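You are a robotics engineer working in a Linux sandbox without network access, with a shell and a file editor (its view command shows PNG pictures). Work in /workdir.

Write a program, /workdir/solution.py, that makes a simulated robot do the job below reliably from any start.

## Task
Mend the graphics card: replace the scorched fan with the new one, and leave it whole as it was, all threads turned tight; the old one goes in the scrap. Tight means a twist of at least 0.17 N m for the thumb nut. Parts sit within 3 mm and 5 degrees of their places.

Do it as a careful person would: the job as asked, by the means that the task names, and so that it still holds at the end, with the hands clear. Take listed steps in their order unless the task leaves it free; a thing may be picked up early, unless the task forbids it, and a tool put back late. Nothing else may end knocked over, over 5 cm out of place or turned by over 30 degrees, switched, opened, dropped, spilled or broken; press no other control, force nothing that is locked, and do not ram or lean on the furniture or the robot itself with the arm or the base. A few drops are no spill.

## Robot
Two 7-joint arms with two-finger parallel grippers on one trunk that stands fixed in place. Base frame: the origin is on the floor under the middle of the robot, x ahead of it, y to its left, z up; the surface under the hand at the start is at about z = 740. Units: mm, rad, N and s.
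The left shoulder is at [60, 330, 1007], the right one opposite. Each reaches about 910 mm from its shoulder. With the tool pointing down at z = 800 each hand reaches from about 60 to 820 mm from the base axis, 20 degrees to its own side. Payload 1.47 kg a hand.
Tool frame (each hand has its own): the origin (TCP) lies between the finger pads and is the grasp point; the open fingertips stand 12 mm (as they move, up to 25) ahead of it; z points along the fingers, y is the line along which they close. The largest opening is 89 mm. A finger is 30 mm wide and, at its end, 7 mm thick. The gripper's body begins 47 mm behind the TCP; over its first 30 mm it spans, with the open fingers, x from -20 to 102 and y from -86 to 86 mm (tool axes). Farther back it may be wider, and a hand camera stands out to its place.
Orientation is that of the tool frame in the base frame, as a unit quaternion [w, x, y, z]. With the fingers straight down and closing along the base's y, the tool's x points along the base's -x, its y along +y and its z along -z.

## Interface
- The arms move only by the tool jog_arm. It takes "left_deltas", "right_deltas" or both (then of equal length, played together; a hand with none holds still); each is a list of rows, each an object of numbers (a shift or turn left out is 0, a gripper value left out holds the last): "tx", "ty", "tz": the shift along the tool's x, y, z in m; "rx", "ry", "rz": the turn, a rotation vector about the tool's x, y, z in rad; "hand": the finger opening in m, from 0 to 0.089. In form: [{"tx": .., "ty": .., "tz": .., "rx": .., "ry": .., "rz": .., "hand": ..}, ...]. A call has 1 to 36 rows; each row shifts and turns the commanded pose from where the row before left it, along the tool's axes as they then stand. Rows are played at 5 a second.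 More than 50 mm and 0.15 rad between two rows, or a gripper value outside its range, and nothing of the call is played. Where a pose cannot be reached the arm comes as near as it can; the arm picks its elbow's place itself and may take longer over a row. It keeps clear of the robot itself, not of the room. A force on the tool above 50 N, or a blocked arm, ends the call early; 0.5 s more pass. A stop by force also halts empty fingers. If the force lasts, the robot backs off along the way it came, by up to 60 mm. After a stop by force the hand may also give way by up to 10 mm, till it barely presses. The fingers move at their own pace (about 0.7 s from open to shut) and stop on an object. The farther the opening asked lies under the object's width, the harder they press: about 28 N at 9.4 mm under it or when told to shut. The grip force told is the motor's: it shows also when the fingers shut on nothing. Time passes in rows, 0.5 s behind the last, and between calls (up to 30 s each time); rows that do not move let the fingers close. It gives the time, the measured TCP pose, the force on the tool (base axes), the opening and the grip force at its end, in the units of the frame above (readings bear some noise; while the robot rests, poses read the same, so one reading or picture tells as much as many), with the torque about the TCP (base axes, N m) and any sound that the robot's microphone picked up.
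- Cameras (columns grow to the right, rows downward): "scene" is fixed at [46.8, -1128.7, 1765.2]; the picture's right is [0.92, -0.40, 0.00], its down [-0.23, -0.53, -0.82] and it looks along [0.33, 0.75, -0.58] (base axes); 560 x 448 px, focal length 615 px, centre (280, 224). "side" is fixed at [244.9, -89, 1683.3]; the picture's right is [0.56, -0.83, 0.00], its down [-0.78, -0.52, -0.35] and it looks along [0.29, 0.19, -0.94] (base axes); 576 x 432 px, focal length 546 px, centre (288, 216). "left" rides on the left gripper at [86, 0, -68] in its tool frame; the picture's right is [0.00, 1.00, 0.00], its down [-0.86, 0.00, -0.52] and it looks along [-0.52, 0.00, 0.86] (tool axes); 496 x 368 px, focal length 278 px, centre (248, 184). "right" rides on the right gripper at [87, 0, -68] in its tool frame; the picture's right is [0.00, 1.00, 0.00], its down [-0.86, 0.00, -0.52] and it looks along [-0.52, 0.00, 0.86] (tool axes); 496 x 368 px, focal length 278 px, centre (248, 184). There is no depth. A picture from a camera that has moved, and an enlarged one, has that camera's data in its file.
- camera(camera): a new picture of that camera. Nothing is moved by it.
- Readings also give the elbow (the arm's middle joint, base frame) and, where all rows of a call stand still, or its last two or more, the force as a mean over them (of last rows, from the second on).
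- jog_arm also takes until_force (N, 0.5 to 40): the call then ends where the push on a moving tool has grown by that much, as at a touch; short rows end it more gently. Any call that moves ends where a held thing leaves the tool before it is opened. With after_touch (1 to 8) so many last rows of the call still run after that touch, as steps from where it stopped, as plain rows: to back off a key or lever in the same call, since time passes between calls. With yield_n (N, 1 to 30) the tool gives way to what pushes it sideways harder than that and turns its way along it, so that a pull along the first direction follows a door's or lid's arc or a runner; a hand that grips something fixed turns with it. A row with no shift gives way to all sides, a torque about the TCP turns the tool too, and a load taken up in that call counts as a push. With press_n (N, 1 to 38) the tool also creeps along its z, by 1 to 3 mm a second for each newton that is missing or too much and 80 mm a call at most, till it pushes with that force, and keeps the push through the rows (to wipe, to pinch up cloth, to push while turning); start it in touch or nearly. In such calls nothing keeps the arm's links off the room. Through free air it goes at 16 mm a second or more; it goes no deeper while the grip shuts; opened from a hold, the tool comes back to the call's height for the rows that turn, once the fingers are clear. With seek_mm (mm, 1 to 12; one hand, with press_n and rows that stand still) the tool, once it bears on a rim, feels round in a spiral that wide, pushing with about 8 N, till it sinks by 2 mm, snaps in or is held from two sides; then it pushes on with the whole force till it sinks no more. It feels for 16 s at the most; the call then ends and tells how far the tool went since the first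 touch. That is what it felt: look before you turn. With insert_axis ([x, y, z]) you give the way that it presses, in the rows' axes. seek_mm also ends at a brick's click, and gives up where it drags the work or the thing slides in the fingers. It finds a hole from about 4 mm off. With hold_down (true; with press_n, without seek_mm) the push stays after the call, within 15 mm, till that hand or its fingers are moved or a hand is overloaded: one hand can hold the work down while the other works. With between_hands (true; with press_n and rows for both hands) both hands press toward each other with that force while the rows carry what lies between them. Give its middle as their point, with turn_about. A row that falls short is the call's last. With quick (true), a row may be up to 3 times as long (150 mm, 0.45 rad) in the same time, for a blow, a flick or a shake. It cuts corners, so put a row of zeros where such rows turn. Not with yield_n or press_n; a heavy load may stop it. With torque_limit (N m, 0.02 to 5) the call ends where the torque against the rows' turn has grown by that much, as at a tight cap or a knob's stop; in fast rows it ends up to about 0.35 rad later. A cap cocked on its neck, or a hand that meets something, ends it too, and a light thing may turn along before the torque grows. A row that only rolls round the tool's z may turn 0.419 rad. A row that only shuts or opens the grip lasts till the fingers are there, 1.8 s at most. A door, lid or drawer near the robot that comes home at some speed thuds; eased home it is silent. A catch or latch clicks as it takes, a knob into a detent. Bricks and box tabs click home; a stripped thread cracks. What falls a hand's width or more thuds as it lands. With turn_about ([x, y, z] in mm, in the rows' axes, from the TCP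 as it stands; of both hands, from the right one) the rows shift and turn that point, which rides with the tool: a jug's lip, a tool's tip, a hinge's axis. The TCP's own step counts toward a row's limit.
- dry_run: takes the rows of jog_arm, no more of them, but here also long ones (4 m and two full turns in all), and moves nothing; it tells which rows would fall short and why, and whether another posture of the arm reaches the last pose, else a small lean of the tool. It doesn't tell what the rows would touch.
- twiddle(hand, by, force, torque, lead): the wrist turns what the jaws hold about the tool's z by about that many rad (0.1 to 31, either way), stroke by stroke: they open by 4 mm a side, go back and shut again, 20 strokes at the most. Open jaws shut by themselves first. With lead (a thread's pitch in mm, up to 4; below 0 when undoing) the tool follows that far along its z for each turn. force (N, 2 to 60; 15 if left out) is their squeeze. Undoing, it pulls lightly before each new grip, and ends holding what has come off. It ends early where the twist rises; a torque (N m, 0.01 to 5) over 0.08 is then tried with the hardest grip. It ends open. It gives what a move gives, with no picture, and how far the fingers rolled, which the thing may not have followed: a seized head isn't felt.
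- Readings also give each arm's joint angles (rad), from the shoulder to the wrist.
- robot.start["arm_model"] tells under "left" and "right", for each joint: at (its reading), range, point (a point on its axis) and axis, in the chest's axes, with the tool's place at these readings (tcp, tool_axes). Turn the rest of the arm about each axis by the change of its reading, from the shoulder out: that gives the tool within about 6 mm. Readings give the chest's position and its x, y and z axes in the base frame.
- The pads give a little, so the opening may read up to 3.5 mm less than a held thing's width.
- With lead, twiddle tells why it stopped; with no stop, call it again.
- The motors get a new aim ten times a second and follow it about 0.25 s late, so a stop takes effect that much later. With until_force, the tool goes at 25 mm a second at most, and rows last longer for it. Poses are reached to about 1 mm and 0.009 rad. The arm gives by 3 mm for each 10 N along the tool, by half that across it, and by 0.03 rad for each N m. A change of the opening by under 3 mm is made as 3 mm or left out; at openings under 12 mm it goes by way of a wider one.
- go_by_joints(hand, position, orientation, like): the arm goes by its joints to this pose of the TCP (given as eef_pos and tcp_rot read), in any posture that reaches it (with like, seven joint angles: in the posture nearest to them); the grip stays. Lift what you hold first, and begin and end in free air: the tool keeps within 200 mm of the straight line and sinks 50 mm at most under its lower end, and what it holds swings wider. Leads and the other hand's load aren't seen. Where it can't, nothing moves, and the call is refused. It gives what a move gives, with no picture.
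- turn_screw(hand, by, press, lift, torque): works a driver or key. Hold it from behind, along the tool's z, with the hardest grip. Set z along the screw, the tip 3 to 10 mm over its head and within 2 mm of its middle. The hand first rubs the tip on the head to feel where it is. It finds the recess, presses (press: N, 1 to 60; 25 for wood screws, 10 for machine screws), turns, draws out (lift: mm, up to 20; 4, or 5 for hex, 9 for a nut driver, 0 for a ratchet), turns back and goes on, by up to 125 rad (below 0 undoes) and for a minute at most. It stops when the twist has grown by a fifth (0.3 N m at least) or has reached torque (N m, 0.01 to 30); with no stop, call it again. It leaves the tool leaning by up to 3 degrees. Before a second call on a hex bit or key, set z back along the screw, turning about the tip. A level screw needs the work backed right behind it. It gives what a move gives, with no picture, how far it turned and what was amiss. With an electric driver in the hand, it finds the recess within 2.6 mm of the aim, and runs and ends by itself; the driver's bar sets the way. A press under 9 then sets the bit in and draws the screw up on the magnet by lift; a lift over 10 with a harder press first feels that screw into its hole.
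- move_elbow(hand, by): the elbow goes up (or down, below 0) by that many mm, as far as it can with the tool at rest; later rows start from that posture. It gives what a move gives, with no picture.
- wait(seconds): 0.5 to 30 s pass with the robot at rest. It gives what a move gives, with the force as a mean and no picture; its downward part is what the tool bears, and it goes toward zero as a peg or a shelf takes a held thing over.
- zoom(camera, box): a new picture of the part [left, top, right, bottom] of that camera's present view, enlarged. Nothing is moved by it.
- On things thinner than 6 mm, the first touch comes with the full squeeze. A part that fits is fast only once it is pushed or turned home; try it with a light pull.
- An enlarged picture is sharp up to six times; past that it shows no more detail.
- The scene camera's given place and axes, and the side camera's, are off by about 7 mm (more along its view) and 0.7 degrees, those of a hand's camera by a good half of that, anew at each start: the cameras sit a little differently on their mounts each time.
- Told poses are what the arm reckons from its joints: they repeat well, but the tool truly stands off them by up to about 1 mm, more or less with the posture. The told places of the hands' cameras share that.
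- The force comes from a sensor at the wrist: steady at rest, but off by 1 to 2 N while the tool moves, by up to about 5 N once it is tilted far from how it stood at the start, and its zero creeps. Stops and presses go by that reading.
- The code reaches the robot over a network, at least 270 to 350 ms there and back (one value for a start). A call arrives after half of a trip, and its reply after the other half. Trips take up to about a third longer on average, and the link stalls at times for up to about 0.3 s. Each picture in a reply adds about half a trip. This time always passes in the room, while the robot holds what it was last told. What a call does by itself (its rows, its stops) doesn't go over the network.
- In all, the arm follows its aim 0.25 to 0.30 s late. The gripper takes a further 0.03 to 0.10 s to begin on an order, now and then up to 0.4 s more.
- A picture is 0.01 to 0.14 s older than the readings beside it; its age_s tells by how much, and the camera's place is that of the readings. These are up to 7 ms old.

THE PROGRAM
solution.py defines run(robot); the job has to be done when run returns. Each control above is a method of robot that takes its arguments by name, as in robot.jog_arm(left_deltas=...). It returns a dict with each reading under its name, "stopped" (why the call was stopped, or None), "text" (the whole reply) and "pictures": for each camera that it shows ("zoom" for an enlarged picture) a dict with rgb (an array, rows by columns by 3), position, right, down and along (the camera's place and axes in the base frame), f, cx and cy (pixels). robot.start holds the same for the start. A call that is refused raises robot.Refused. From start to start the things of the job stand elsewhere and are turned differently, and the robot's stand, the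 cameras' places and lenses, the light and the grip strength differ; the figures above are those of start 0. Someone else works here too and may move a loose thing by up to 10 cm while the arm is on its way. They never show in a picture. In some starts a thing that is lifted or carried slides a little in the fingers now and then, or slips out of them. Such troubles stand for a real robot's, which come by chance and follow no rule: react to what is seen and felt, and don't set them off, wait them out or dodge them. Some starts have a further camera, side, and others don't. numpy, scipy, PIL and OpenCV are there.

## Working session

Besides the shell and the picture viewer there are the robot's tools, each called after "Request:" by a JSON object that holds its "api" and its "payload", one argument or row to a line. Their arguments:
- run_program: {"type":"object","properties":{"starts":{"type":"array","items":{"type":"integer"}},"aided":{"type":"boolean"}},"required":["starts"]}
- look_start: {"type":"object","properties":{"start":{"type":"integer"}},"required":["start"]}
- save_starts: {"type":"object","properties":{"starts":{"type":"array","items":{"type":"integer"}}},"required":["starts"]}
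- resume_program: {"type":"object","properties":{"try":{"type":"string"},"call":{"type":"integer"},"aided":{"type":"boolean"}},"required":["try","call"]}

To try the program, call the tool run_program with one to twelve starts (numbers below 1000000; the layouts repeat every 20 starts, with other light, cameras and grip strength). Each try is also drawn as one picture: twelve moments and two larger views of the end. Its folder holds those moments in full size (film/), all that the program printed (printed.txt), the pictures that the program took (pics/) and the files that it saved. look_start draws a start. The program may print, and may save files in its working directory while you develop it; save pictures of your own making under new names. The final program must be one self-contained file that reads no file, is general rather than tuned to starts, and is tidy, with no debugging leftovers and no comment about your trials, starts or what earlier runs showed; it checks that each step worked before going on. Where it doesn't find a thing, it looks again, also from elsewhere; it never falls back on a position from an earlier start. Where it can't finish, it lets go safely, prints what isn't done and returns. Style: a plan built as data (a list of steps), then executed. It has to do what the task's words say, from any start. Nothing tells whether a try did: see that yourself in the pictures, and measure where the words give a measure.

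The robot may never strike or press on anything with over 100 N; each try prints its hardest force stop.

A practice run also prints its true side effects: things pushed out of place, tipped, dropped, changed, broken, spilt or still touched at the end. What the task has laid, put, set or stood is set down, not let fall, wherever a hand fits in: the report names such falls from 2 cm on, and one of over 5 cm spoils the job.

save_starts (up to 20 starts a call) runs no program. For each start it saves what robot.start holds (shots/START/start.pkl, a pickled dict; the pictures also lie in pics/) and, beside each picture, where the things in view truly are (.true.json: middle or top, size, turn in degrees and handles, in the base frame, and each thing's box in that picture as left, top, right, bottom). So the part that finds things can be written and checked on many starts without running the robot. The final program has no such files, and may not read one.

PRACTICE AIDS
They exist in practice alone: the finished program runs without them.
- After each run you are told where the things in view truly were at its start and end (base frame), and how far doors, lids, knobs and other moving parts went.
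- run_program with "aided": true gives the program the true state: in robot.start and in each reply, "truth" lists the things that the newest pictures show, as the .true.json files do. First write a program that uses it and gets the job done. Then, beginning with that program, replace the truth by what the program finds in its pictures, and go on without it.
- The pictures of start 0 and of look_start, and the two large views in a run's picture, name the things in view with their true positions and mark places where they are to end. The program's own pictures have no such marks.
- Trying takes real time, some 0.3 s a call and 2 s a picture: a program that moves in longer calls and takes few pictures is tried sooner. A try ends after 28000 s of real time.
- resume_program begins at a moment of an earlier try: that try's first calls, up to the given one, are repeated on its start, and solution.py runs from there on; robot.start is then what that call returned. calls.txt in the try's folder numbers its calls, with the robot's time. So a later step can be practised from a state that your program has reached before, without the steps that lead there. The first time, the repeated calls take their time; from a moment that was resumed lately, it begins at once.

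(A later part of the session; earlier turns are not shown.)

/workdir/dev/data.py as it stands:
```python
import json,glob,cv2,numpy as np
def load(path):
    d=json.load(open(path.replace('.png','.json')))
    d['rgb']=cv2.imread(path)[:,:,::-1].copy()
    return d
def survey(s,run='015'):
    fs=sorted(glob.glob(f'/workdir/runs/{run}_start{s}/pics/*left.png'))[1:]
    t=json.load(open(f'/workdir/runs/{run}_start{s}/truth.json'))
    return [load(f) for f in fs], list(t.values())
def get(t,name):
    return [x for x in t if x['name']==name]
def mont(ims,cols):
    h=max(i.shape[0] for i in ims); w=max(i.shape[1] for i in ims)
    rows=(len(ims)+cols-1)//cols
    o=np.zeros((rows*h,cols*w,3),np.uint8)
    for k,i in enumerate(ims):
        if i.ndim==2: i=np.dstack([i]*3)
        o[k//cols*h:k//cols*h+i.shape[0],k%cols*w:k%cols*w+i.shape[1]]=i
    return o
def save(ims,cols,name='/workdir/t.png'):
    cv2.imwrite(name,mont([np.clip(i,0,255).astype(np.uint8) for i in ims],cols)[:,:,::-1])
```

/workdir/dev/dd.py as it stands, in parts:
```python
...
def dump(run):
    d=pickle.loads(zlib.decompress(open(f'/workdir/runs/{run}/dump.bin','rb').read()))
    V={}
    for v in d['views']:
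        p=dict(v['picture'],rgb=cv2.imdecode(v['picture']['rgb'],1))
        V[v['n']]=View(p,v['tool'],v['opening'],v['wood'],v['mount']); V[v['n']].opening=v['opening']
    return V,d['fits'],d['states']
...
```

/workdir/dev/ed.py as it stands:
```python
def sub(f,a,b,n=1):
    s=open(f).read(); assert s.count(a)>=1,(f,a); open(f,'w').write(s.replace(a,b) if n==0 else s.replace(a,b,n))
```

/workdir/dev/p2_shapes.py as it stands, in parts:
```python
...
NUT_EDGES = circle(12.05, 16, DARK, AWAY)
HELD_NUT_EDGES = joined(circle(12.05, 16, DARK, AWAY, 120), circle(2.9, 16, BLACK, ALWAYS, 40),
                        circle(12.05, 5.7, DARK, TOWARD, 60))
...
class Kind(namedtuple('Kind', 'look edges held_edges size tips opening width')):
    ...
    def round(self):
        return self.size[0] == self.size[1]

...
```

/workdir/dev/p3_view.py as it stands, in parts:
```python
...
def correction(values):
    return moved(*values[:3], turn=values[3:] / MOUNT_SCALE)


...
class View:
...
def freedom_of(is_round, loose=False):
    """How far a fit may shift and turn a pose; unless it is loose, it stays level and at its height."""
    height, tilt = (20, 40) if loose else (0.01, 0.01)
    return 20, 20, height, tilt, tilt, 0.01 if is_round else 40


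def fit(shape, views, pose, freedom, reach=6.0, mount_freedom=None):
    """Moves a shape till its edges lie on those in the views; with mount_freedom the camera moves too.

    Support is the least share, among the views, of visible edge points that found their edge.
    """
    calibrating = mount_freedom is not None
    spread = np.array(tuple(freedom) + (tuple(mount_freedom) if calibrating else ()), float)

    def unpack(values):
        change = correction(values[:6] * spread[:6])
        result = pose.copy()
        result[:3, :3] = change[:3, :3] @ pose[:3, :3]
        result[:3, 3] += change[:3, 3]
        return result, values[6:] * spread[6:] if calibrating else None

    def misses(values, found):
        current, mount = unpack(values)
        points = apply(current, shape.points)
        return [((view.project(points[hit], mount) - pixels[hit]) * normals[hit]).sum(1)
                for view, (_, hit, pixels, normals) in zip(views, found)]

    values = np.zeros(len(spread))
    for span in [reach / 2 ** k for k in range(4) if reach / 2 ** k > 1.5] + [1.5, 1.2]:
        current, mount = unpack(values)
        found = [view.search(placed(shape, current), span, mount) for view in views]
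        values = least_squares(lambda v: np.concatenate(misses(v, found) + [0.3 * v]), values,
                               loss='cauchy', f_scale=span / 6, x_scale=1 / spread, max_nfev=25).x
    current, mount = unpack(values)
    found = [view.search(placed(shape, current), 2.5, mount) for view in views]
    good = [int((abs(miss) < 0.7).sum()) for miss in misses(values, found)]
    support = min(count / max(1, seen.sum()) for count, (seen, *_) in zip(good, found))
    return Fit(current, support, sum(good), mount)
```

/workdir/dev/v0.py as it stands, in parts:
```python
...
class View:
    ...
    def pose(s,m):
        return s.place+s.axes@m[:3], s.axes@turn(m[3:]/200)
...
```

```bash
cd /workdir; sed -n 331,646p dev/p6_job.py; cat build.py dev/build.py 2>/dev/null; cat lg.sh
```

```text
        """How far above the card's top the shut fingertips meet something there."""
        tool = pointing(at[0, 3], at[1, 3], self.table + CARD_TOP + TIP, self.across(self.card))
        self.travel(raised(tool, 15))
        self.arm.set_opening(0)
        if not self.arm.feel(raised(tool, -12), 1.0):
            raise Setback('the fingertips met nothing')
        LOG('touch', round(self.arm.at[2, 3] - tool[2, 3], 2), self.arm.reply['left_wrist_force'])
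        return self.arm.at[2, 3] - tool[2, 3]

    # ------------------------------------------------------------ threads

    def round_nut(self, stud, way, swing=STROKE):
        """The tool's pose with the fingers round a nut on its stud, at the start of a stroke."""
        height = self.table + NUT_SEAT + TIP + (6.5 if way == TIGHTEN else 8.5)
        return pointing(stud[0, 3], stud[1, 3], height, self.across(self.card) + way * swing)

    def go_to_nut(self, nut, way, swing=STROKE):
        """Looks where a nut stands on the card, and brings the open fingers down round it."""
        self.rise()
        self.arm.set_opening(30)
        view = self.view_from(self.grasp(NUT, self.seat_of(nut), self.across(self.card)), 35, 38)
        self.measure_card(view)
        stud = self.measure_part(nut, view, self.seat_of(nut), 4)
        self.reach_down(self.round_nut(stud, way, swing), nut.name)
        return stud

    @staticmethod
    def stroke(way, push=0.0):
        """Rows that grip and turn the nut, and rows that let go and turn back."""
        down, up = ([{'tz': push / 1000}], [{'tz': -push / 1000}]) if push else ([], [])
        return ([grip_row(0)] + down + [{'rz': way * STROKE}] * 2 + [{}],
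                [grip_row(30)] + up + [{'rz': -way * STROKE}] * 2 + [{}])

    def spin(self, way, strokes, push=0.0):
        forth, back = self.stroke(way, push)
        at_once = 36 // len(forth + back)
        for done in range(0, strokes, at_once):
            if self.arm.play((forth + back) * min(at_once, strokes - done)):
                raise Setback('the fingers were stopped at the nut')

    def on_thread(self, nut, way):
        """Makes one stroke and pulls lightly; if the thread does not hold the nut, the fingers keep it."""
        forth, back = self.stroke(way)
        self.arm.play(forth + [{}] * 3)
        self.check_width(nut)
        self.arm.play([{}] * 3)
        before = self.arm.lift_force()
        self.arm.play([{'tz': -0.002}, {}, {}, {}, {}])
        pull = before - self.arm.lift_force()
        LOG('pull', round(pull, 2), self.arm.width, np.round(self.arm.at[:3, 3] - self.arm.aim[:3, 3], 2))
        self.arm.play([{'tz': 0.002}] + (back if pull > 1.2 else []))
        return pull > 1.2

    def wrench(self, stud, way, torque):
        """One turn of the wrist with a hard grip; tells whether the twist rose to the torque."""
        self.arm.set_opening(30)
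        self.arm.glide(self.round_nut(stud, way, 0.35), 4)
        reply = self.arm.call('twiddle', hand='left', by=0.7 * way, lead=0.8 * way, torque=torque)
        LOG('twiddle', reply['stopped'], round(math.degrees(yaw_of(self.arm.at) - self.across(self.card)), 1), reply.get('fingers rolled'), reply.get('strokes'), self.arm.width)
        self.arm.aim = self.arm.at
        self.arm.set_opening(30)
        return 'torque' in (reply['stopped'] or '')

    def take_from_stud(self, nut, stud):
        self.held, nut.place = nut, 'hand'
        self.hold = np.linalg.inv(self.arm.at) @ raised(stud, THREAD_TOP - NUT_SEAT)
        self.lift_off(13)

    def put_on_stud(self, nut):
        self.pick_up(nut, self.seat_of(nut))
        heading = self.across(self.card) + STROKE
        view = self.view_from(self.tool_for(self.seat_of(nut), heading), 28, 38)
        self.measure_hold(view)
        self.measure_card(self.past_held(view))
        guess = level(*self.seat_of(nut)[:3, 3], heading)
        stud = self.measure('stud', STUD_EDGES, self.close_view(view, apply(guess, (0, 0, 7)), 36), guess, freedom_of(True), 3)
        self.seat(self.tool_for(raised(stud, THREAD_TOP - NUT_SEAT), heading), 8.3, 0.8, 0.6)
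        stud = level(*self.let_go('card').at[:2, 3], self.table + NUT_SEAT)
        self.arm.glide(self.round_nut(stud, TIGHTEN), 4)
        return stud

    def start_thread(self, nut, stud):
        for _ in range(3):
            self.spin(TIGHTEN, 6, 0.6)
            if self.on_thread(nut, TIGHTEN):
                return
            self.arm.play(self.stroke(TIGHTEN)[1])
        self.arm.set_opening(0)
        self.take_from_stud(nut, stud)
        raise Setback(f'the {nut.name} does not take the thread')

    def run_down(self, nut, stud):
        forth, back = self.stroke(TIGHTEN)
        for count in range(70):
            stopped = self.arm.play(forth, torque_limit=0.1)
            self.check_width(nut)
            if not stopped:
                self.arm.play(back)
            elif self.wrench(stud, TIGHTEN, TIGHT):
                LOG('ran down', count)
                return
            else:
                self.arm.glide(self.round_nut(stud, TIGHTEN), 4)
        raise Setback(f'the {nut.name} does not get tight')

    # ------------------------------------------------------------ the steps

    def get_ready(self):
        start = pose_in(self.arm.reply, 'right')
        rows = rows_between(start, shifted(start, np.array([380, -330, self.table + 310]) - start[:3, 3]), 40)
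        if self.arm.call('jog_arm', right_deltas=rows)['stopped']:
            raise Setback('the right arm was stopped')
        self.arm.set_opening(0)
        self.arm.fly(self.overview(*OVERVIEWS[-1]), branch=1 if self.arm.joints[1] > 0 else -1)
        self.view()

    def map_room(self):
        self.survey()
        self.room = Room(self.free, self.table)

    def draw_card_nearer(self):
        """Slides the card by the shroud's grip, if the hand has too little reach or room at its nuts."""
        def unease(card):
            return max(self.unease(pointing(*apply(card, (0, y, CARD_TOP + TIP)), self.across(card) + swing))
                       for y in (-STUD_AT, STUD_AT) for swing in (-STROKE, STROKE))

        def cost(shift):
            swept = np.any([cells_of(oblong(226, 124), shifted(self.card, share * shift)) for share in (0.5, 1)], axis=0)
            blocked = swept & ~self.free & ~cells_of(oblong(260, 160), self.card)
            return np.linalg.norm(shift) + 5 * unease(shifted(self.card, shift)) + blocked.sum()

        LOG('card unease', round(unease(self.card), 1))
        if unease(self.card) < 12:
            return
        shift = min((length * np.array([math.cos(angle), math.sin(angle), 0.0])
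                     for length in range(10, 160, 10) for angle in np.arange(1.6, 4.7, 0.3)), key=cost)
        shroud = self.parts['shroud']
        pitch = min(0.35, self.best_pitch(SHROUD, self.seat_of(shroud)))
        self.rise()
        self.arm.set_opening(48)
        view = self.view_from(self.grasp(SHROUD, self.seat_of(shroud), self.across(self.card), pitch), 120, 10)
        if not self.spot_card([view]):
            raise Setback('the card is not where it was')
        tool = self.grasp(SHROUD, raised(self.seat_of(shroud), 2), self.across(self.card), pitch)
        self.reach_down(tool, shroud.name)
        self.arm.set_opening(0)
        self.check_width(shroud)
        LOG('drag', np.round(shift), pitch)
        self.arm.feel(shifted(tool, shift), 4, 12)
        self.card = shifted(self.card, (*(self.arm.aim - tool)[:2, 3], 0.0))
        self.arm.set_opening(SHROUD.opening)
        if unease(self.card) > 36:
            raise Setback('the card is out of reach')

    def calibrate(self):
        """Finds the hand camera's true place from views of the shroud, and the table's height by touch."""
        self.rise()
        self.arm.set_opening(0)
        views = [self.view_from(pointing(*self.card[:3, 3], heading - 0.3), height, back)
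                 for heading, height, back in CALIBRATION_VIEWS]
        if not self.spot_card(views[-1:]):
            raise Setback('the card is not where it was')
        for touched in (False, True):
            found = fit(self.card_edges(), views, self.card, freedom_of(False), 12, (5, 5, 8, 3, 3, 3))
            LOG('calib', np.round(found.mount, 2), np.round(found.pose[:3, 3], 2), round(found.support, 2))
            if found.support < 0.55:
                raise Setback('the views of the card do not agree')
            self.card = found.pose
            if not touched:
                higher = self.touch_top(self.card)
                if abs(higher) > 8:
                    raise Setback("the fingertips missed the shroud's grip")
                self.card, self.table = raised(self.card, higher), self.table + higher
        self.mount = found.mount

    def take_off_nut(self, name):
        nut = self.parts[name]
        if nut.place != 'card':
            return
        self.draw_card_nearer()
        for_shroud = cells_of(SHROUD.footprint(6), self.free_spot(SHROUD, self.card))
        self.wrench(self.go_to_nut(nut, UNDO, 0.35), UNDO, 0.4)
        stud = self.go_to_nut(nut, UNDO)
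        if self.on_thread(nut, UNDO):
            self.spin(UNDO, 48)
            for _ in range(8):
                if not self.on_thread(nut, UNDO):
                    break
                self.spin(UNDO, 2)
            else:
                raise Setback(f'the {name} does not come loose')
        self.take_from_stud(nut, stud)
        self.park(for_shroud)

    def take_off_shroud(self):
        shroud = self.parts['shroud']
        if shroud.place != 'card':
            return
        self.draw_card_nearer()
        self.rise()
        self.arm.set_opening(SHROUD.opening)
        self.measure_card(self.view_from(self.grasp(SHROUD, self.seat_of(shroud), self.across(self.card)), 60, 20))
        self.take(shroud, self.seat_of(shroud), self.grasp(SHROUD, self.seat_of(shroud), self.across(self.card)))
        self.lift_off(36)
        self.park()

    def take_off_fan(self, fan, bound_for):
        pitch = self.best_pitch(fan.kind, self.seat_of(fan), bound_for)
        heading = self.best_heading(fan.kind, self.seat_of(fan), pitch)[0]
        self.rise()
        self.arm.set_opening(fan.kind.opening)
        self.measure_card(self.view_from(self.grasp(fan.kind, raised(self.card, FAN_SEAT), self.across(self.card), pitch), 70, 20))
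        tool = self.grasp(fan.kind, self.seat_of(fan), heading, pitch)
        self.travel(raised(tool, 36))
        self.take(fan, self.seat_of(fan), tool)
        self.lift_off(14)

    def scrap_old_fan(self):
        fan = self.parts['old fan']
        if fan.place != 'tray':
            (self.take_off_fan if fan.place == 'card' else self.pick_up)(fan, self.tray)
            view = self.past_held(self.view_from(self.tool_for(raised(self.tray, TRAY_FLOOR)), 75, 40))
            self.tray = self.measure('tray', TRAY_EDGES, view, self.tray, freedom_of(False), 8)
            self.set_down(self.tool_for(raised(self.tray, TRAY_FLOOR)), 'tray')
        self.rise()
        self.arm.set_opening(0)
        heading = self.best_heading(OLD_FAN, self.tray, 0.4)[0]
        view = self.view_from(pointing(*self.tray[:3, 3], heading, 0.4), 170, 70)
        if not self.spot_tray([view]):
            raise Setback('the tray is not where it was')
        at, score = match(SCRAPPED_FAN_LOOK, [view], self.table + TRAY_FLOOR)
        LOG('fan in tray', np.round(between(self.tray, at)[0]), round(score, 2))
        if score < 0.5 or abs(between(self.tray, at)[0][:2]).max() > 20:
            fan.place = 'lost'
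            raise Setback('the scorched fan does not lie in the tray')

    def fit_new_fan(self):
        fan = self.parts['new fan']
        if fan.place != 'card':
            self.pick_up(fan, self.seat_of(fan))
            view = self.view_from(self.tool_for(self.seat_of(fan)), 42, 48)
            self.measure_hold(view)
            self.measure_card(self.past_held(view))
            stub = self.measure('stub', STUB_EDGES, view, self.seat_of(fan), freedom_of(True), 2)
            self.seat(self.tool_for(stub), 9, 0.9, 0.8)
            self.let_go('card')
        self.check_seat(fan)

    def refit_shroud(self):
        shroud = self.parts['shroud']
        if shroud.place != 'card':
            self.pick_up(shroud, self.seat_of(shroud))
            view = self.view_from(self.tool_for(self.seat_of(shroud)), 50, 50)
            self.measure_hold(view)
            self.measure_card(self.past_held(view))
            self.seat(self.tool_for(self.seat_of(shroud)), 16.5, 1.4, 1.0)
            self.let_go('card')
        self.check_seat(shroud)

    def check_seat(self, part):
        """Looks whether the new fan or the shroud lies flat in its place."""
        pitch = self.best_pitch(part.kind, self.seat_of(part))
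        view = self.view_from(self.grasp(part.kind, self.seat_of(part), self.across(self.card), pitch), 60, 25)
        self.measure_card(view)
        edges_seen = SHROUD_EDGES if part.kind is SHROUD else joined(INNER_RIM_EDGES, HUB_EDGES)
        at = self.measure(part.name, edges_seen, view, self.seat_of(part), freedom_of(part.kind.round, loose=True), 4)
        LOG('seat', part.name, np.round(between(self.seat_of(part), at)[0], 2), round(math.degrees(tilt_of(at)), 2))
        if np.linalg.norm(between(self.seat_of(part), at)[0]) > 2.5 or tilt_of(at) > 0.06:
            part.at, part.place = at, 'lost'
            raise Setback(f'the {part.name} does not lie in its place')

    def refit_nut(self, name):
        nut = self.parts[name]
        self.draw_card_nearer()
        fresh = nut.place != 'card'
        stud = self.put_on_stud(nut) if fresh else self.go_to_nut(nut, TIGHTEN)
        self.start_thread(nut, stud)
        if fresh:
            self.spin(TIGHTEN, 32)
        self.run_down(nut, stud)
        stud = self.go_to_nut(nut, TIGHTEN, 0.35)
        if not self.wrench(stud, TIGHTEN, TIGHT):
            raise Setback(f'the {name} does not stay tight')
        if abs(self.touch_top(stud)) > 1.5:
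            raise Setback(f'the {name} is not down on the shroud')

    def withdraw(self):
        self.view_from(self.overview(*OVERVIEWS[-1]), 0, 0)

    # ------------------------------------------------------------ when something went wrong

    def empty_hand(self):
        self.arm.play([{}])
        if self.held and not self.grips(self.held):
            part, self.held = self.held, None
            part.at, part.place = upright(self.arm.at @ self.hold), 'lost'
        if self.held:
            self.park()
        else:
            self.arm.set_opening(min(self.arm.width + 6, 89))
        self.rise()

    def recover(self):
        """Empties the hand and looks over the table again."""
        self.empty_hand()
        self.survey()

    def give_up(self):
        """Lowers what is held till it rests on something, lets go and takes the hand away."""
        if self.held and self.grips(self.held):
            self.arm.feel(raised(self.arm.aim, self.table + TIP - self.arm.aim[2, 3]), 3)
            self.let_go('lost')
        self.empty_hand()
        self.withdraw()


import sys,re,zlib,pickle,base64
parts=['p1_head.py','p2_shapes.py','p3_view.py','p4_map.py','p5_arm.py','p6_job.py','p7_plan.py']
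def source(): return ''.join(open('/workdir/dev/'+f).read() for f in parts)
if __name__=='__main__':
    s=source()
    if sys.argv[1:2]==['final']:
        s=''.join(l for l in s.splitlines(True) if not l.strip().startswith('LOG('))
    else:
        s+=open('/workdir/dev/dbg.py').read()
        if len(sys.argv)>2:   # resume: run folder, call number
            st=pickle.loads(zlib.decompress(open(f'/workdir/runs/{sys.argv[1]}/dump.bin','rb').read()))['states']
            n=int(sys.argv[2]); i,blob=st[n]
            s+=f'''
import zlib, base64
_D = pickle.loads(zlib.decompress(base64.b64decode({base64.b64encode(zlib.compress(blob))!r})))
_STATE['n'] = {n}
del PLAN[:{i}]
{"del PLAN[%s:]"%sys.argv[3] if len(sys.argv)>3 else ""}
def _jres(self, robot):
    _jlog(self, robot)
    for k, v in _D.items():
        if k == 'parts':
            for n, p in v.items(): self.parts[n].__dict__.update(p)
        elif k == 'room':
            self.room = v and Room.__new__(Room)
            if v: self.room.__dict__.update(v)
        elif k == 'aim': self.arm.aim = v
        else: setattr(self, k, v)
Job.__init__ = _jres
'''
    open('/workdir/solution.py','w').write(s)
    compile(s,'solution.py','exec')
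    print('built',len(s.splitlines()),'lines')
#!/bin/bash
# lg.sh run [pattern] : LOG lines without truth
grep -v "^[0-9]" /workdir/runs/$1/log.txt | grep -v "^      truth" | grep -E "${2:-.}" | sed 's/^ *//; s/  */ /g' | cut -c1-${3:-150}
```

```bash
cd /workdir; ./lg.sh 026_start25 "SETBACK|probe|in hand|twiddle|pull|drag|touch|calib|seat|park|set down|ran down" 130; echo ======; ./lg.sh 026_start28 "SETBACK|probe|in hand|twiddle|pull|drag|touch|calib|seat|park|set down|ran down" 130; cat dev/dbg.py
```

```text
[20 36s] calib [-3.95 0.42 0.76 -0.66 -0.56 -1.02] [577.95 174.27 740. ] 0.77
[23 46s] touch -0.3 [0.0, -0.6, 0.6]
[23 46s] calib [-3.95 0.26 1.01 -0.66 -0.57 -1. ] [577.95 174.27 739.7 ] 0.77
[39 75s] twiddle None 20.0 -0.698 1 34.3
[49 90s] pull 2.71 21.8 [ 0.01 0.16 -1.5 ]
[65 217s] pull 0.47 22.2 [0.31 0.56 0. ]
[71 224s] park near nut [496. 260.] 0.0
[75 233s] set down near nut True -0.2
[85 254s] twiddle None 20.3 -0.698 1 34.3
[95 269s] pull 2.16 22.2 [-0.19 0.23 -1.3 ]
[111 395s] pull 0.16 21.8 [0.31 0.53 0.2 ]
[117 402s] park far nut [680. 132.] 0.0
[121 411s] set down far nut True -0.49
[134 432s] park shroud [744. 284.] 0.0
[137 441s] set down shroud True -0.79
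[153 467s] set down old fan True -0.4
[168 491s] in hand new fan flat [-8.380e+00 -2.000e-02 3.762e+01] 0.6 0.75 97
[168 491s] in hand new fan loose [-8.16 -0.13 37.28] [ 0.5 -0.2 -0. ] 0.76 98
[171 500s] probe new fan (0, 0) True 0.25 [ 0.03 -0.57] [0.1, 0.4, -0.4]
[175 504s] seat new fan [0.07 0.14 0.4 ] 0.15
[185 519s] in hand shroud flat [ 1.07 1.09 47.7 ] 1.14 0.78 62
[185 519s] in hand shroud loose [-3.000e-02 3.100e-01 4.921e+01] [-0.4 0.2 -0.2] 1.0 81
[188 529s] probe shroud (0, 0) True 1.2 [ 0.27 -0.6 ] [0.6, 0.2, -0.1]
[192 533s] seat shroud [ 0.02 -0. -0.01] 0.13
[203 547s] in hand near nut flat [-0.18 -0.04 30.3 ] 0.67 0.99 80
[203 547s] in hand near nut loose [ 1.76 0.1 28.72] [ 1.4 -0.3 0. ] 1.0 78
[207 557s] probe near nut (0, 0) True -0.28 [-0.57 0.13] [0.3, 0.6, -0.6]
[214 582s] pull 5.32 22.2 [-0.32 0.51 -1.9 ]
[243 713s] twiddle the twist at the wrist rose to the torque asked for -0.3 0.14 2 34.3
[244 714s] ran down 8
[253 738s] twiddle the twist at the wrist rose to the torque asked for -4.6 0.419 2 36.3
[258 748s] touch -0.1 [0.4, 0.4, -0.8]
[270 764s] in hand far nut flat [ 0.79 -0. 30. ] 0.29 1.0 80
[270 764s] in hand far nut loose [ 1.73 -0.22 29.25] [0.5 1.1 0. ] 1.0 80
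[274 774s] probe far nut (0, 0) True 0.23 [-0.44 -0.4 ] [0.3, 0.3, -1.0]
[281 800s] pull 3.72 22.2 [ 0.03 0.11 -1. ]
[310 932s] twiddle the twist at the wrist rose to the torque asked for 0.8 0.279 2 35.5
[311 934s] ran down 8
[320 958s] twiddle the twist at the wrist rose to the torque asked for -5.8 0.419 2 36.3
[325 967s] touch -0.2 [0.4, 0.1, -0.6]
======
[17 35s] drag [-24. 18. 0.] 0.0
[29 52s] calib [-4.41 5.38 -0.65 1.2 0.48 -2.26] [683.3 142.4 740. ] 0.78
[32 62s] touch 0.1 [-0.6, 0.4, 0.4]
[32 62s] calib [-4.41 5.44 -0.74 1.2 0.48 -2.26] [683.3 142.4 740.1] 0.78
[48 91s] twiddle None 20.1 -0.698 1 34.4
[58 106s] pull 4.37 22.3 [-0.09 -0.07 -1.8 ]
[74 234s] pull 0.25 22.3 [-0.29 0.33 -0.2 ]
[80 241s] park near nut [576. 4.] 0.0
[84 250s] set down near nut True -0.3
[94 269s] twiddle None 20.2 -0.698 1 34.4
[104 285s] pull 4.15 22.3 [ 0.07 -0.07 -1.9 ]
[120 411s] pull 0.3 22.0 [ 0.07 -0.07 0.1 ]
[126 418s] park far nut [720. 300.] 0.0
[130 427s] set down far nut True -0.1
[143 447s] park shroud [544. 260.] 0.0
[146 455s] set down shroud True -0.1
[162 481s] set down old fan True -0.2
[177 502s] in hand new fan flat [ 0.17 0.49 35.78] 0.58 0.46 61
[177 502s] in hand new fan loose [ 0.72 0.67 34.38] [-0. 0. -0.] 0.7 92
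[180 511s] probe new fan (0, 0) True 0.81 [ 0.1 -0.28] [-0.4, -0.2, -0.2]
[184 515s] seat new fan [-0.26 -0.13 -0.45] 0.1
[194 530s] in hand shroud flat [-0.49 0.56 48.44] 0.55 1.0 78
[194 530s] in hand shroud loose [-0.55 0.45 48.52] [-0.1 -0.1 -0.2] 1.0 78
[197 539s] probe shroud (0, 0) True 0.16 [ 0.25 -0.43] [-0.5, 0.4, 0.0]
[201 543s] seat shroud [-0.01 0.03 0.1 ] 0.09
[212 557s] in hand near nut flat [ 0.63 0.66 29.6 ] 0.61 1.0 80
[212 557s] in hand near nut loose [ 1.89 0.75 28.55] [ 1.4 -0. -0. ] 1.0 80
[216 566s] probe near nut (0, 0) True -0.01 [-0.46 0.11] [-1.7, 0.3, 0.0]
[223 592s] pull 3.65 22.3 [-0.54 -0.07 -1.7 ]
[252 720s] twiddle the twist at the wrist rose to the torque asked for 0.1 0.14 2 35.6
[253 721s] ran down 8
[262 744s] twiddle the twist at the wrist rose to the torque asked for -2.9 0.297 2 36.4
[267 754s] touch 0.4 [-0.5, 0.3, 0.0]
[279 768s] in hand far nut flat [-0.89 0.69 30.29] 1.22 1.0 80
[279 768s] in hand far nut loose [ 1.65 0.8 28.05] [ 1.5 -0.3 0. ] 1.0 80
[283 774s] probe far nut (0, 0) True 10.2 [ 0.05 -0.06] [0.4, 0.5, -0.1]
[286 779s] probe far nut (1, 0) True 9.3 [ 0.11 -0.46] [0.1, 0.5, -1.0]
[289 783s] probe far nut (-1, 0) True 10.5 [ 0.09 -0.26] [-0.3, 0.3, 0.3]
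[292 787s] probe far nut (0, 1) True 10.5 [-0.05 0. ] [-0.5, 0.5, 0.9]
[295 791s] probe far nut (0, -1) True 9.8 [0.75 0.08] [0.1, 0.8, 0.6]
[298 796s] probe far nut (1, 1) True 7.5 [ 0.51 -0.8 ] [0.1, 0.0, -0.3]
[301 800s] probe far nut (-1, -1) True 10.4 [-0.11 0.38] [-0.1, 0.1, 0.3]
[304 806s] probe far nut (1, -1) True 2.1 [-0.19 0.38] [-0.8, 0.9, 0.1]
[311 832s] pull 3.79 22.3 [-0.47 -0.64 -1.5 ]
[340 958s] twiddle the twist at the wrist rose to the torque asked for -1.9 0.14 2 34.4
[341 959s] ran down 8
[350 983s] twiddle the twist at the wrist rose to the torque asked for -4.8 0.419 2 36.4
[355 993s] touch 0.0 [-0.5, 0.3, -1.4]


# ---------------------------------------------------------------- development logging
import pickle
_LINES = []
_STATE = {'n': 0, 't': 0.0}
def LOG(*a):
    _LINES.append(f"   [{_STATE['n']} {_STATE['t']:.0f}s] " + ' '.join(str(x) for x in a))
_call = Arm.call
_VIEWS = []
def _logged(self, control, **k):
    r0 = _call(self, control, **k)
    r = {**self.reply, 'stopped': None, **r0}
    _STATE['n'] += 1; _STATE['t'] = r['time_s']
    rows = k.get('left_deltas', [])
    opts = {a: b for a, b in k.items() if a in ('until_force', 'torque_limit', 'by', 'torque')}
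    _, ax = self.forward(self.joints)
    house = r['left_elbow'][1] + 130 * ax[1]
    extra = [l for l in r['text'].split('\n') if l and not l.startswith(('left', 'right', 'chest', 'time_s', 'hardest', 'stops so', 'stopped', 'truth', 'picture'))]
    _LINES.append(f"{_STATE['n']} {r['time_s']:.1f} {control} {len(rows)} {opts} p={r['left_eef_pos']} h={math.degrees(yaw_of(self.at)):.1f} w={r['left_grip_width']} f={r['left_wrist_force']} house={house:.0f} {(r['stopped'] or '')[:90]} {' '.join(extra)[:200] if control not in ('camera', 'zoom') else ''}")
    if control in ('camera', 'zoom') and r.get('truth'):
        _LINES.append('      truth ' + '; '.join(f"{t['name'].split()[-1][:4] if t['name'][:4]!='scor' else 'old'} {' '.join('%.0f'%v for v in t.get('centre', t.get('top')))} y{t.get('yaw'):.0f} t{t.get('tilt', '')}" for t in r['truth'] if t['name'] in ('thumb nut', 'graphics card', 'fan', 'scorched fan', 'fan shroud', 'scrap tray')))
    return r0
Arm.call = _logged
_vinit = View.__init__
def _vlog(self, picture, tool, opening, wood, mount):
    _vinit(self, picture, tool, opening, wood, mount)
    _VIEWS.append(dict(n=_STATE['n'], picture=dict(picture, rgb=cv2.imencode('.png', np.asarray(picture['rgb']))[1]), tool=tool, opening=opening, wood=wood, mount=mount))
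    self.n = _STATE['n']
View.__init__ = _vlog
_FITS = []
_fit = fit
def fit(shape, views, pose, freedom, reach=6.0, mount_freedom=None):
    f = _fit(shape, views, pose, freedom, reach, mount_freedom)
    _FITS.append(dict(n=[v.n for v in views], shape=tuple(shape), guess=pose, freedom=freedom, reach=reach, result=tuple(f)))
    return f
_JOBS = []
_STATES = {}
_jinit = Job.__init__
def _jlog(self, robot):
    _jinit(self, robot); _JOBS.append(self)
Job.__init__ = _jlog
def _snapshot(job):
    d = {k: v for k, v in job.__dict__.items() if k not in ('robot', 'arm', 'parts', 'held', 'room', 'last_view')}
    d['parts'] = {n: {k: v for k, v in p.__dict__.items() if k != 'kind'} for n, p in job.parts.items()}
    d['room'] = job.room and job.room.__dict__
    d['aim'] = job.arm.aim
    return pickle.dumps(d)
def _wrap(i, step):
    def action(job, *a):
        _STATES.setdefault(_STATE['n'], (i, _snapshot(job)))
        return step.action(job, *a)
    return step._replace(action=action)
PLAN[:] = [_wrap(i, s) for i, s in enumerate(PLAN)]
_run = run
def run(robot):
    try:
        _run(robot)
    except Exception:
        import traceback; LOG(traceback.format_exc()); print(traceback.format_exc()[-900:])
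    finally:
        open('log.txt', 'w').write('\n'.join(_LINES) + '\n')
        import zlib
        open('dump.bin', 'wb').write(zlib.compress(pickle.dumps(dict(views=_VIEWS, fits=_FITS, states=_STATES)), 1))
```

```bash
cd /workdir; python3 - <<'E'
import json
d=json.load(open('shots/0/pics/000_side.true.json')) if False else None
import glob
f=sorted(glob.glob('shots/0/**/*.true.json',recursive=True))
print(f)
d=json.load(open(f[-1]))
for t in (d if isinstance(d,list) else d.get('things',d)):
    print(t)
E
grep -n "truth" runs/026_start25/log.txt | sed -n '28,40p' | cut -c1-260
```

```text
['shots/0/pics/000_left.true.json', 'shots/0/pics/000_right.true.json', 'shots/0/pics/000_scene.true.json', 'shots/0/pics/000_side.true.json']
{'name': 'graphics card', 'centre': [506.0, 137.0, 769.0], 'size': [212.0, 116.0, 59.0], 'yaw': -100.0, 'tilt': 0, 'foot_top_z': [740.0, 799.0], 'box': [200, 153, 328, 277]}
{'name': 'fan shroud', 'centre': [508.0, 136.0, 784.0], 'size': [206.0, 104.0, 36.0], 'yaw': -100.0, 'tilt': 0, 'foot_top_z': [766.0, 802.0], 'box': [204, 154, 329, 272]}
{'name': 'fan', 'centre': [545.0, 372.0, 750.0], 'size': [84.0, 84.0, 21.0], 'yaw': 153.0, 'tilt': 0, 'foot_top_z': [740.0, 761.0], 'box': [154, 118, 199, 158]}
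{'name': 'fan', 'centre': [499.0, 89.0, 778.0], 'size': [84.0, 84.0, 21.0], 'yaw': -100.0, 'tilt': 0, 'foot_top_z': [768.0, 789.0], 'box': [264, 207, 306, 247]}
{'name': 'thumb nut', 'centre': [466.0, 143.0, 794.0], 'size': [24.0, 24.0, 16.0], 'yaw': -100.0, 'tilt': 0, 'foot_top_z': [786.0, 802.0], 'box': [241, 216, 256, 231]}
{'name': 'thumb nut', 'centre': [549.0, 128.0, 794.0], 'size': [24.0, 24.0, 16.0], 'yaw': -100.0, 'tilt': 0, 'foot_top_z': [786.0, 802.0], 'box': [275, 183, 289, 199]}
{'name': 'scorched fan', 'centre': [516.0, 182.0, 778.0], 'size': [84.0, 84.0, 21.0], 'yaw': -100.0, 'tilt': 0, 'foot_top_z': [768.0, 789.0], 'box': [226, 174, 268, 212]}
{'name': 'scrap', 'top': [550.0, -98.0, 744.0], 'size': [114.0, 114.0], 'yaw': 108.0}
{'name': 'scrap tray', 'centre': [550.0, -98.0, 750.0], 'size': [125.0, 125.0, 20.0], 'yaw': -72.0, 'tilt': 0, 'foot_top_z': [740.0, 760.0], 'box': [347, 226, 432, 311]}
{'name': 'key switch', 'centre': [520.0, -215.0, 748.0], 'size': [16.0, 16.0, 16.0], 'yaw': -90.0, 'tilt': 0, 'foot_top_z': [740.0, 755.0]}
{'name': 'key switch', 'centre': [570.0, -215.0, 748.0], 'size': [16.0, 16.0, 16.0], 'yaw': -90.0, 'tilt': 0, 'foot_top_z': [740.0, 755.0], 'box': [448, 290, 458, 297]}
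{'name': 'key switch', 'centre': [470.0, -215.0, 748.0], 'size': [16.0, 16.0, 16.0], 'yaw': -90.0, 'tilt': 0, 'foot_top_z': [740.0, 755.0]}
{'name': 'gold knob', 'centre': [625.0, -240.0, 748.0], 'size': [19.0, 19.0, 16.0], 'yaw': -90.0, 'tilt': 0, 'foot_top_z': [740.0, 756.0], 'box': [475, 271, 488, 283]}
{'name': 'key switch', 'centre': [520.0, -265.0, 748.0], 'size': [16.0, 16.0, 16.0], 'yaw': -90.0, 'tilt': 0, 'foot_top_z': [740.0, 755.0]}
{'name': 'key switch', 'centre': [570.0, -265.0, 748.0], 'size': [16.0, 16.0, 16.0], 'yaw': -90.0, 'tilt': 0, 'foot_top_z': [740.0, 755.0]}
{'name': 'key switch', 'centre': [470.0, -265.0, 748.0], 'size': [16.0, 16.0, 16.0], 'yaw': -90.0, 'tilt': 0, 'foot_top_z': [740.0, 755.0]}
275:      truth card 575 176 769 y-110 t0; shro 744 284 758 y-79 t0; fan 593 218 778 y108 t0; fan 561 131 778 y-111 t0; nut 495 259 748 y22 t0; nut 680 131 748 y10 t0; old 607 -55 754 y-134 t0; tray 606 -54 750 y-111 t0
281:      truth card 575 176 769 y-110 t0; shro 528 193 832 y-110 t0; fan 593 218 778 y108 t0; fan 561 131 778 y-111 t0; nut 495 259 748 y22 t0; nut 680 131 748 y10 t0; old 607 -55 754 y-134 t0; tray 606 -54 750 y-111 t0
293:      truth card 575 176 769 y-110 t0; shro 577 174 784 y-110 t0; fan 593 218 778 y108 t0; fan 561 131 778 y-111 t0; nut 495 259 748 y22 t0; nut 680 131 748 y10 t0; old 607 -55 754 y-134 t0; tray 606 -54 750 y-111 t0
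302:      truth card 575 176 769 y-110 t0; shro 577 174 784 y-110 t0; fan 593 218 778 y108 t0; fan 561 131 778 y-111 t0; nut 495 259 748 y22 t0; nut 680 131 748 y10 t0; old 607 -55 754 y-134 t0; tray 606 -54 750 y-111 t0
308:      truth card 575 176 769 y-110 t0; shro 577 174 784 y-110 t0; fan 593 218 778 y108 t0; fan 561 131 778 y-111 t0; nut 495 259 748 y21 t1; nut 680 131 748 y10 t0; old 607 -55 754 y-134 t0; tray 606 -54 750 y-111 t0
314:      truth card 575 176 769 y-110 t0; shro 577 174 784 y-110 t0; fan 593 218 778 y108 t0; fan 561 131 778 y-111 t0; nut 500 187 823 y27 t1; nut 680 131 748 y10 t0; old 607 -55 754 y-134 t0; tray 606 -54 750 y-111 t0
316:      truth card 575 176 769 y-110 t0; shro 577 174 784 y-110 t0; fan 593 218 778 y108 t0; fan 561 131 778 y-111 t0; nut 500 187 823 y27 t1; nut 680 131 748 y10 t0; old 607 -55 754 y-134 t0; tray 606 -54 750 y-111 t0
321:      truth card 575 176 769 y-110 t0; shro 577 174 784 y-110 t0; fan 593 218 778 y108 t0; fan 561 131 778 y-111 t0; nut 500 187 823 y27 t1; nut 680 131 748 y10 t0; old 607 -55 754 y-134 t0; tray 606 -54 750 y-111 t0
371:      truth card 575 176 769 y-110 t0; shro 576 174 784 y-110 t0; fan 593 218 778 y108 t0; fan 561 131 778 y-111 t0; nut 537 189 794 y1 t0; nut 680 131 748 y10 t0; old 607 -55 754 y-134 t0; tray 606 -54 750 y-111 t0
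392:      truth card 575 176 769 y-110 t0; shro 576 174 784 y-110 t0; fan 592 218 778 y108 t0; fan 561 131 778 y-111 t0; nut 537 189 794 y-3 t0; nut 680 131 748 y10 t0; old 607 -55 754 y-134 t0; tray 606 -54 750 y-111 t0
398:      truth card 575 176 769 y-110 t0; shro 576 174 784 y-110 t0; fan 592 218 778 y108 t0; fan 561 131 778 y-111 t0; nut 537 189 794 y-3 t0; nut 680 131 748 y11 t1; old 607 -55 754 y-134 t0; tray 606 -54 750 y-111 t0
404:      truth card 575 176 769 y-110 t0; shro 576 174 784 y-110 t0; fan 592 218 778 y108 t0; fan 561 131 778 y-111 t0; nut 537 189 794 y-3 t0; nut 577 158 822 y26 t1; old 607 -55 754 y-134 t0; tray 606 -54 750 y-111 t0
406:      truth card 575 176 769 y-110 t0; shro 576 174 784 y-110 t0; fan 592 218 778 y108 t0; fan 561 131 778 y-111 t0; nut 537 189 794 y-3 t0; nut 577 158 822 y26 t1; old 607 -55 754 y-134 t0; tray 606 -54 750 y-111 t0
```

```bash
cd /workdir; sed -n '/^176 /,/^193 /p' runs/026_start25/log.txt | cut -c1-220; ls runs/026_start25
```

```text
176 506.4 jog_arm 2 {} p=[569.5, 228.7, 863.0] h=-20.0 w=31.6 f=[0.6, 0.1, -0.7] house=316  
177 508.3 go_by_joints 0 {} p=[715.0, 278.3, 857.6] h=11.6 w=31.6 f=[0.5, 0.4, -0.9] house=362  
178 508.3 camera 0 {} p=[715.0, 278.3, 857.6] h=11.6 w=31.6 f=[0.5, 0.4, -0.9] house=362  
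      truth card 575 176 769 y-110 t0; shro 745 284 758 y-79 t0; fan 593 218 778 y108 t0; fan 561 131 778 y-111 t0; nut 495 259 748 y22 t0; nut 680 131 748 y10 t0; old 607 -55 754 y-134 t0; tray 606 -54 750 y-111 t0
   [178 508s] measure shroud [744.32 285.24 739.7 ] -78.77 d [ 0.05  0.5  -0.  ] 0.99 116
179 510.7 jog_arm 5 {} p=[744.1, 285.0, 811.5] h=11.5 w=31.6 f=[0.1, 0.4, -0.6] house=372  
180 512.8 jog_arm 6 {'until_force': 4} p=[744.0, 285.5, 787.5] h=11.5 w=31.6 f=[0.1, 0.0, -0.5] house=371  
181 514.2 jog_arm 2 {} p=[744.0, 285.6, 787.4] h=11.0 w=12.9 f=[0.1, 0.3, -0.7] house=371  
182 514.2 camera 0 {} p=[744.0, 285.6, 787.4] h=11.0 w=12.9 f=[0.1, 0.3, -0.7] house=371  
      truth card 575 176 769 y-110 t0; shro 744 284 758 y-79 t0; fan 593 218 778 y108 t0; fan 561 131 778 y-111 t0; nut 495 259 748 y22 t0; nut 680 131 748 y10 t0; old 607 -55 754 y-134 t0; tray 606 -54 750 y-111 t0
   [182 514s] measure shroud [744.44 285.68 739.69] -79.13 d [ 0.12  0.44 -0.  ] 0.85 68
   [182 514s] hold shroud [6.40e-01 3.00e-02 4.77e+01] 12.9
183 517.1 jog_arm 7 {} p=[744.0, 285.7, 855.0] h=11.0 w=12.9 f=[0.3, 0.4, -1.2] house=379  
184 519.4 go_by_joints 0 {} p=[528.3, 193.5, 862.7] h=-20.2 w=12.9 f=[0.3, 0.6, -1.6] house=309  
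185 519.4 camera 0 {} p=[528.3, 193.5, 862.7] h=-20.2 w=12.9 f=[0.3, 0.6, -1.6] house=309  
      truth card 575 176 769 y-110 t0; shro 528 193 832 y-110 t0; fan 593 218 778 y108 t0; fan 561 131 778 y-111 t0; nut 495 259 748 y22 t0; nut 680 131 748 y10 t0; old 607 -55 754 y-134 t0; tray 606 -54 750 y-111 t0
   [185 519s] in hand shroud flat [ 1.07  1.09 47.7 ] 1.14 0.78 62
   [185 519s] in hand shroud loose [-3.000e-02  3.100e-01  4.921e+01] [-0.4  0.2 -0.2] 1.0 81
   [185 519s] measure card [576.41 175.62 738.69] -110.46 d [ 0.55 -0.04 -0.  ] 0.88 154
186 521.9 jog_arm 5 {} p=[576.8, 176.4, 862.3] h=-20.2 w=12.9 f=[0.4, 0.1, -1.3] house=287  
187 523.8 jog_arm 5 {} p=[576.8, 176.2, 832.9] h=-20.2 w=12.9 f=[0.4, -0.2, -1.6] house=274  
188 529.0 jog_arm 23 {'until_force': 2.5} p=[576.7, 175.5, 815.1] h=-20.1 w=12.9 f=[0.6, 0.2, -0.1] house=269 stopped in row 22 (left hand): the force on the tool changed by as much as was asked; the  
   [188 529s] probe shroud (0, 0) True 1.2 [ 0.27 -0.6 ] [0.6, 0.2, -0.1]
189 530.4 jog_arm 2 {} p=[576.7, 175.5, 815.0] h=-20.1 w=32.0 f=[0.4, 0.0, -0.4] house=269  
190 531.9 jog_arm 3 {} p=[576.7, 175.8, 836.1] h=-20.2 w=32.0 f=[0.5, 0.5, -0.7] house=278  
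191 533.1 go_by_joints 0 {} p=[552.5, 184.7, 872.7] h=-20.3 w=32.0 f=[0.0, 0.1, -1.0] house=309  
192 533.1 camera 0 {} p=[552.5, 184.7, 872.7] h=-20.3 w=32.0 f=[0.0, 0.1, -1.0] house=309  
      truth card 575 176 769 y-110 t0; shro 577 174 784 y-110 t0; fan 593 218 778 y108 t0; fan 561 131 778 y-111 t0; nut 495 259 748 y22 t0; nut 680 131 748 y10 t0; old 607 -55 754 y-134 t0; tray 606 -54 750 y-111 t0
   [192 533s] measure card [576.45 175.41 739.88] -110.54 d [ 0.03 -0.21  1.18] 0.99 115
   [192 533s] measure shroud [576.43 175.39 765.87] -110.55 d [-0.01 -0.02 -0.01] 0.99 115
   [192 533s] seat shroud [ 0.02 -0.   -0.01] 0.13
   [192 533s] STEP screw the near thumb nut tight
   [192 533s] card unease 0.0
193 535.0 jog_arm 2 {} p=[552.7, 184.8, 872.6] h=-20.3 w=32.0 f=[0.3, 0.2, -1.0] house=308  
calls.txt
dump.bin
film
film.png
log.txt
pics
printed.txt
solution.py
```

```bash
cd /workdir/dev; cat ed.py; python3 - <<'E'
from ed import sub
sub('p3_view.py','''    height, tilt = (20, 40) if loose else (0.01, 0.01)
    return 20, 20, height, tilt, tilt, 0.01 if is_round else 40
''','''    return np.array([1, 1, loose, loose, loose, not is_round]) * (20, 20, 20, 40, 40, 40)
''')
sub('p3_view.py','''    spread = np.array(tuple(freedom) + (tuple(mount_freedom) if calibrating else ()), float)

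    def unpack(values):
        change = correction(values[:6] * spread[:6])
        result = pose.copy()
        result[:3, :3] = change[:3, :3] @ pose[:3, :3]
        result[:3, 3] += change[:3, 3]
        return result, values[6:] * spread[6:] if calibrating else None
''','''    spread = np.r_[freedom, mount_freedom if calibrating else ()]
    free = spread > 0

    def unpack(values):
        changes = np.zeros(len(spread))
        changes[free] = values
        change = correction(changes[:6])
        result = pose.copy()
        result[:3, :3] = change[:3, :3] @ pose[:3, :3]
        result[:3, 3] += change[:3, 3]
        return result, changes[6:] if calibrating else None
''')
sub('p3_view.py','''    values = np.zeros(len(spread))
''','''    values = np.zeros(free.sum())
''')
sub('p3_view.py','''        values = least_squares(lambda v: np.concatenate(misses(v, found) + [0.3 * v]), values,
                               loss='cauchy', f_scale=span / 6, x_scale=1 / spread, max_nfev=25).x
''','''        values = least_squares(lambda v: np.concatenate(misses(v, found) + [0.3 * v / spread[free]]), values,
                               loss='cauchy', f_scale=span / 6, max_nfev=25).x
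''')
E
cat dd.py
```

```text
def sub(f,a,b,n=1):
    s=open(f).read(); assert s.count(a)>=1,(f,a); open(f,'w').write(s.replace(a,b) if n==0 else s.replace(a,b,n))
import sys,zlib,pickle,importlib.util
from data import *
from build import source
LOG=lambda *a: None
exec(source())
np.set_printoptions(precision=2,suppress=True,linewidth=200)
def dump(run):
    d=pickle.loads(zlib.decompress(open(f'/workdir/runs/{run}/dump.bin','rb').read()))
    V={}
    for v in d['views']:
        p=dict(v['picture'],rgb=cv2.imdecode(v['picture']['rgb'],1))
        V[v['n']]=View(p,v['tool'],v['opening'],v['wood'],v['mount']); V[v['n']].opening=v['opening']
    return V,d['fits'],d['states']
def draw(v,items,sc=1,reach=2.5,box=None):
    im=cv2.resize(v.rgb*np.float32([140,120,90]),None,fx=sc,fy=sc,interpolation=cv2.INTER_CUBIC)
    m=cv2.resize(v.clear,(im.shape[1],im.shape[0]),interpolation=cv2.INTER_NEAREST)
    im[m==0]+=np.float32([0,0,25])
    for shape,pose in items:
        s=placed(Edges(*shape),pose); seen,hit,px,n=v.search(s,reach)
        for p,q,a,h in zip(v.project(s.points),px,seen,hit):
            if a: cv2.circle(im,tuple(np.int32(np.round((p+.5)*sc-.5))),1,(0,255,0),-1)
            if h: cv2.circle(im,tuple(np.int32(np.round((q+.5)*sc-.5))),1 if sc>1 else 0,(255,0,255),-1)
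    if box:
        c=(v.project(placed(Edges(*items[0][0]),items[0][1]).points.mean(0))*sc).astype(int)
        im=np.pad(im,((box,box),(box,box),(0,0)))
        c=np.clip(c,0,[im.shape[1]-2*box,im.shape[0]-2*box])
        im=im[c[1]:c[1]+2*box,c[0]:c[0]+2*box]
    return np.ascontiguousarray(im)
if __name__=='__main__':
    # dd.py run cols scale n n n ...
    V,F,S=dump(sys.argv[1]); sc=float(sys.argv[3])
    ns=[int(x) for x in sys.argv[4:]] or sorted(V)
    if ns[0]<0: ns=sorted(V)[ns[0]:]
    ims=[]
    for n in ns:
        im=draw(V[n],[(f['shape'],f['result'][0]) for f in F if f['n']==[n]],sc)
        cv2.putText(im,str(n),(4,16),0,.6,(255,255,0),2); ims.append(im)
    save(ims,int(sys.argv[2])); print('states',{n:s[0] for n,s in S.items()})
```

```bash
cd /workdir/dev; cat > t1.py <<'E'
from dd import *
for run in ('026_start25','026_start26','026_start28'):
    V,F,S=dump(run)
    print(run)
    for i,f in enumerate(F):
        if len(f['shape'][0])==len(HELD_NUT_EDGES.points) and f['freedom'][2]<1:
            t=[g for g in F[:i] if len(g['shape'][0])==60][-1]
            vt=V[t['n'][0]]; v=V[f['n'][0]]
            table=740+float([l for l in open(f'/workdir/runs/{run}/log.txt') if '] touch' in l][0].split('touch')[1].split()[0])
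            g=t['guess'].copy(); zold=t['result'][0][2,3]; g[2,3]=table
            a=fit(NUT_EDGES,[vt],g,freedom_of(True))
            a2=fit(HELD_NUT_EDGES,[vt],g,freedom_of(True),3)
            hold=np.linalg.inv(vt.tool)@a.pose
            b=fit(HELD_NUT_EDGES,[v],v.tool@hold,freedom_of(True),4)
            c=fit(HELD_NUT_EDGES,[v],v.tool@hold,freedom_of(True,True),4)
            c2=fit(HELD_NUT_EDGES,[v],v.tool@hold,np.array([20,20,20,0,0,0]),4)
            I=np.linalg.inv(v.tool)
            print(' zold %.2f table %.2f'%(zold,table),'take',hold[:3,3],round(a.support,2),a.count,(np.linalg.inv(vt.tool)@a2.pose)[:3,3],'flat',(I@b.pose)[:3,3],round(b.support,2),'loose',(I@c.pose)[:3,3],'xyz',(I@c2.pose)[:3,3])
E
python3 t1.py; ../lg.sh 026_start26 "probe|in hand" | cut -c1-100
```

```text
026_start25
 zold 739.70 table 739.70 take [-0.83  0.15 30.3 ] 1.0 13 [-0.84 -0.   30.3 ] flat [-0.18 -0.04 30.3 ] 0.99 loose [ 1.76  0.1  28.72] xyz [ 0.91 -0.08 29.32]
 zold 739.70 table 739.70 take [ 0.52  0.12 30.  ] 1.0 12 [ 0.42  0.27 30.  ] flat [ 0.79 -0.   30.  ] 1.0 loose [ 1.73 -0.22 29.25] xyz [ 1.16 -0.02 29.65]
026_start26
 zold 740.30 table 740.30 take [-0.54  0.62 30.  ] 1.0 12 [-0.57  0.34 30.  ] flat [-0.22 -0.04 30.  ] 0.68 loose [ 1.06  0.55 28.63] xyz [ 1.11 -0.   28.61]
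 zold 740.30 table 740.30 take [ 0.31  0.43 30.3 ] 1.0 13 [ 0.19  0.49 30.3 ] flat [ 0.24  0.46 30.3 ] 0.99 loose [ 1.74  0.45 29.09] xyz [ 0.88  0.48 29.71]
026_start28
 zold 740.10 table 740.10 take [ 0.19  0.23 29.6 ] 1.0 12 [ 0.12  0.25 29.6 ] flat [ 0.62  0.66 29.6 ] 1.0 loose [ 1.89  0.75 28.55] xyz [ 1.14  0.64 29.09]
 zold 740.10 table 740.10 take [ 0.13  0.02 30.3 ] 1.0 13 [ 0.06 -0.04 30.3 ] flat [-0.89  0.69 30.3 ] 1.0 loose [ 1.65  0.8  28.05] xyz [ 0.85  0.61 28.64]
[184 522s] in hand new fan flat [2.400e-01 1.000e-02 3.684e+01] 0.4 0.83 113
[184 522s] in hand new fan loose [ 1.46 0.32 37.79] [1.6 4. 0. ] 0.56 79
[187 531s] probe new fan (0, 0) True -0.84 [-0.38 -0.15] [-0.2, -0.4, 0.2]
[201 551s] in hand shroud flat [ 0.66 0.14 47.81] 0.44 1.0 79
[201 551s] in hand shroud loose [ 0.44 0.37 48.12] [-0.4 0.1 0.2] 1.0 79
[204 561s] probe shroud (0, 0) True 0.79 [-0.49 0.42] [0.4, 0.0, 0.3]
[219 581s] in hand near nut flat [-0.22 -0.04 30. ] 0.74 0.68 54
[219 581s] in hand near nut loose [ 5.78 4.53 30.26] [29.5 -4.8 0.1] 0.56 45
[223 590s] probe near nut (0, 0) True 0.3 [0.07 0.14] [-1.3, 0.9, 1.1]
[288 802s] in hand far nut flat [ 0.24 0.46 30.3 ] 0.07 0.99 79
[288 802s] in hand far nut loose [ 1.74 0.45 29.09] [1.1 0.7 0. ] 0.99 79
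[292 811s] probe far nut (0, 0) True 0.5 [-0.11 -0.43] [-0.4, -0.6, -1.4]
```

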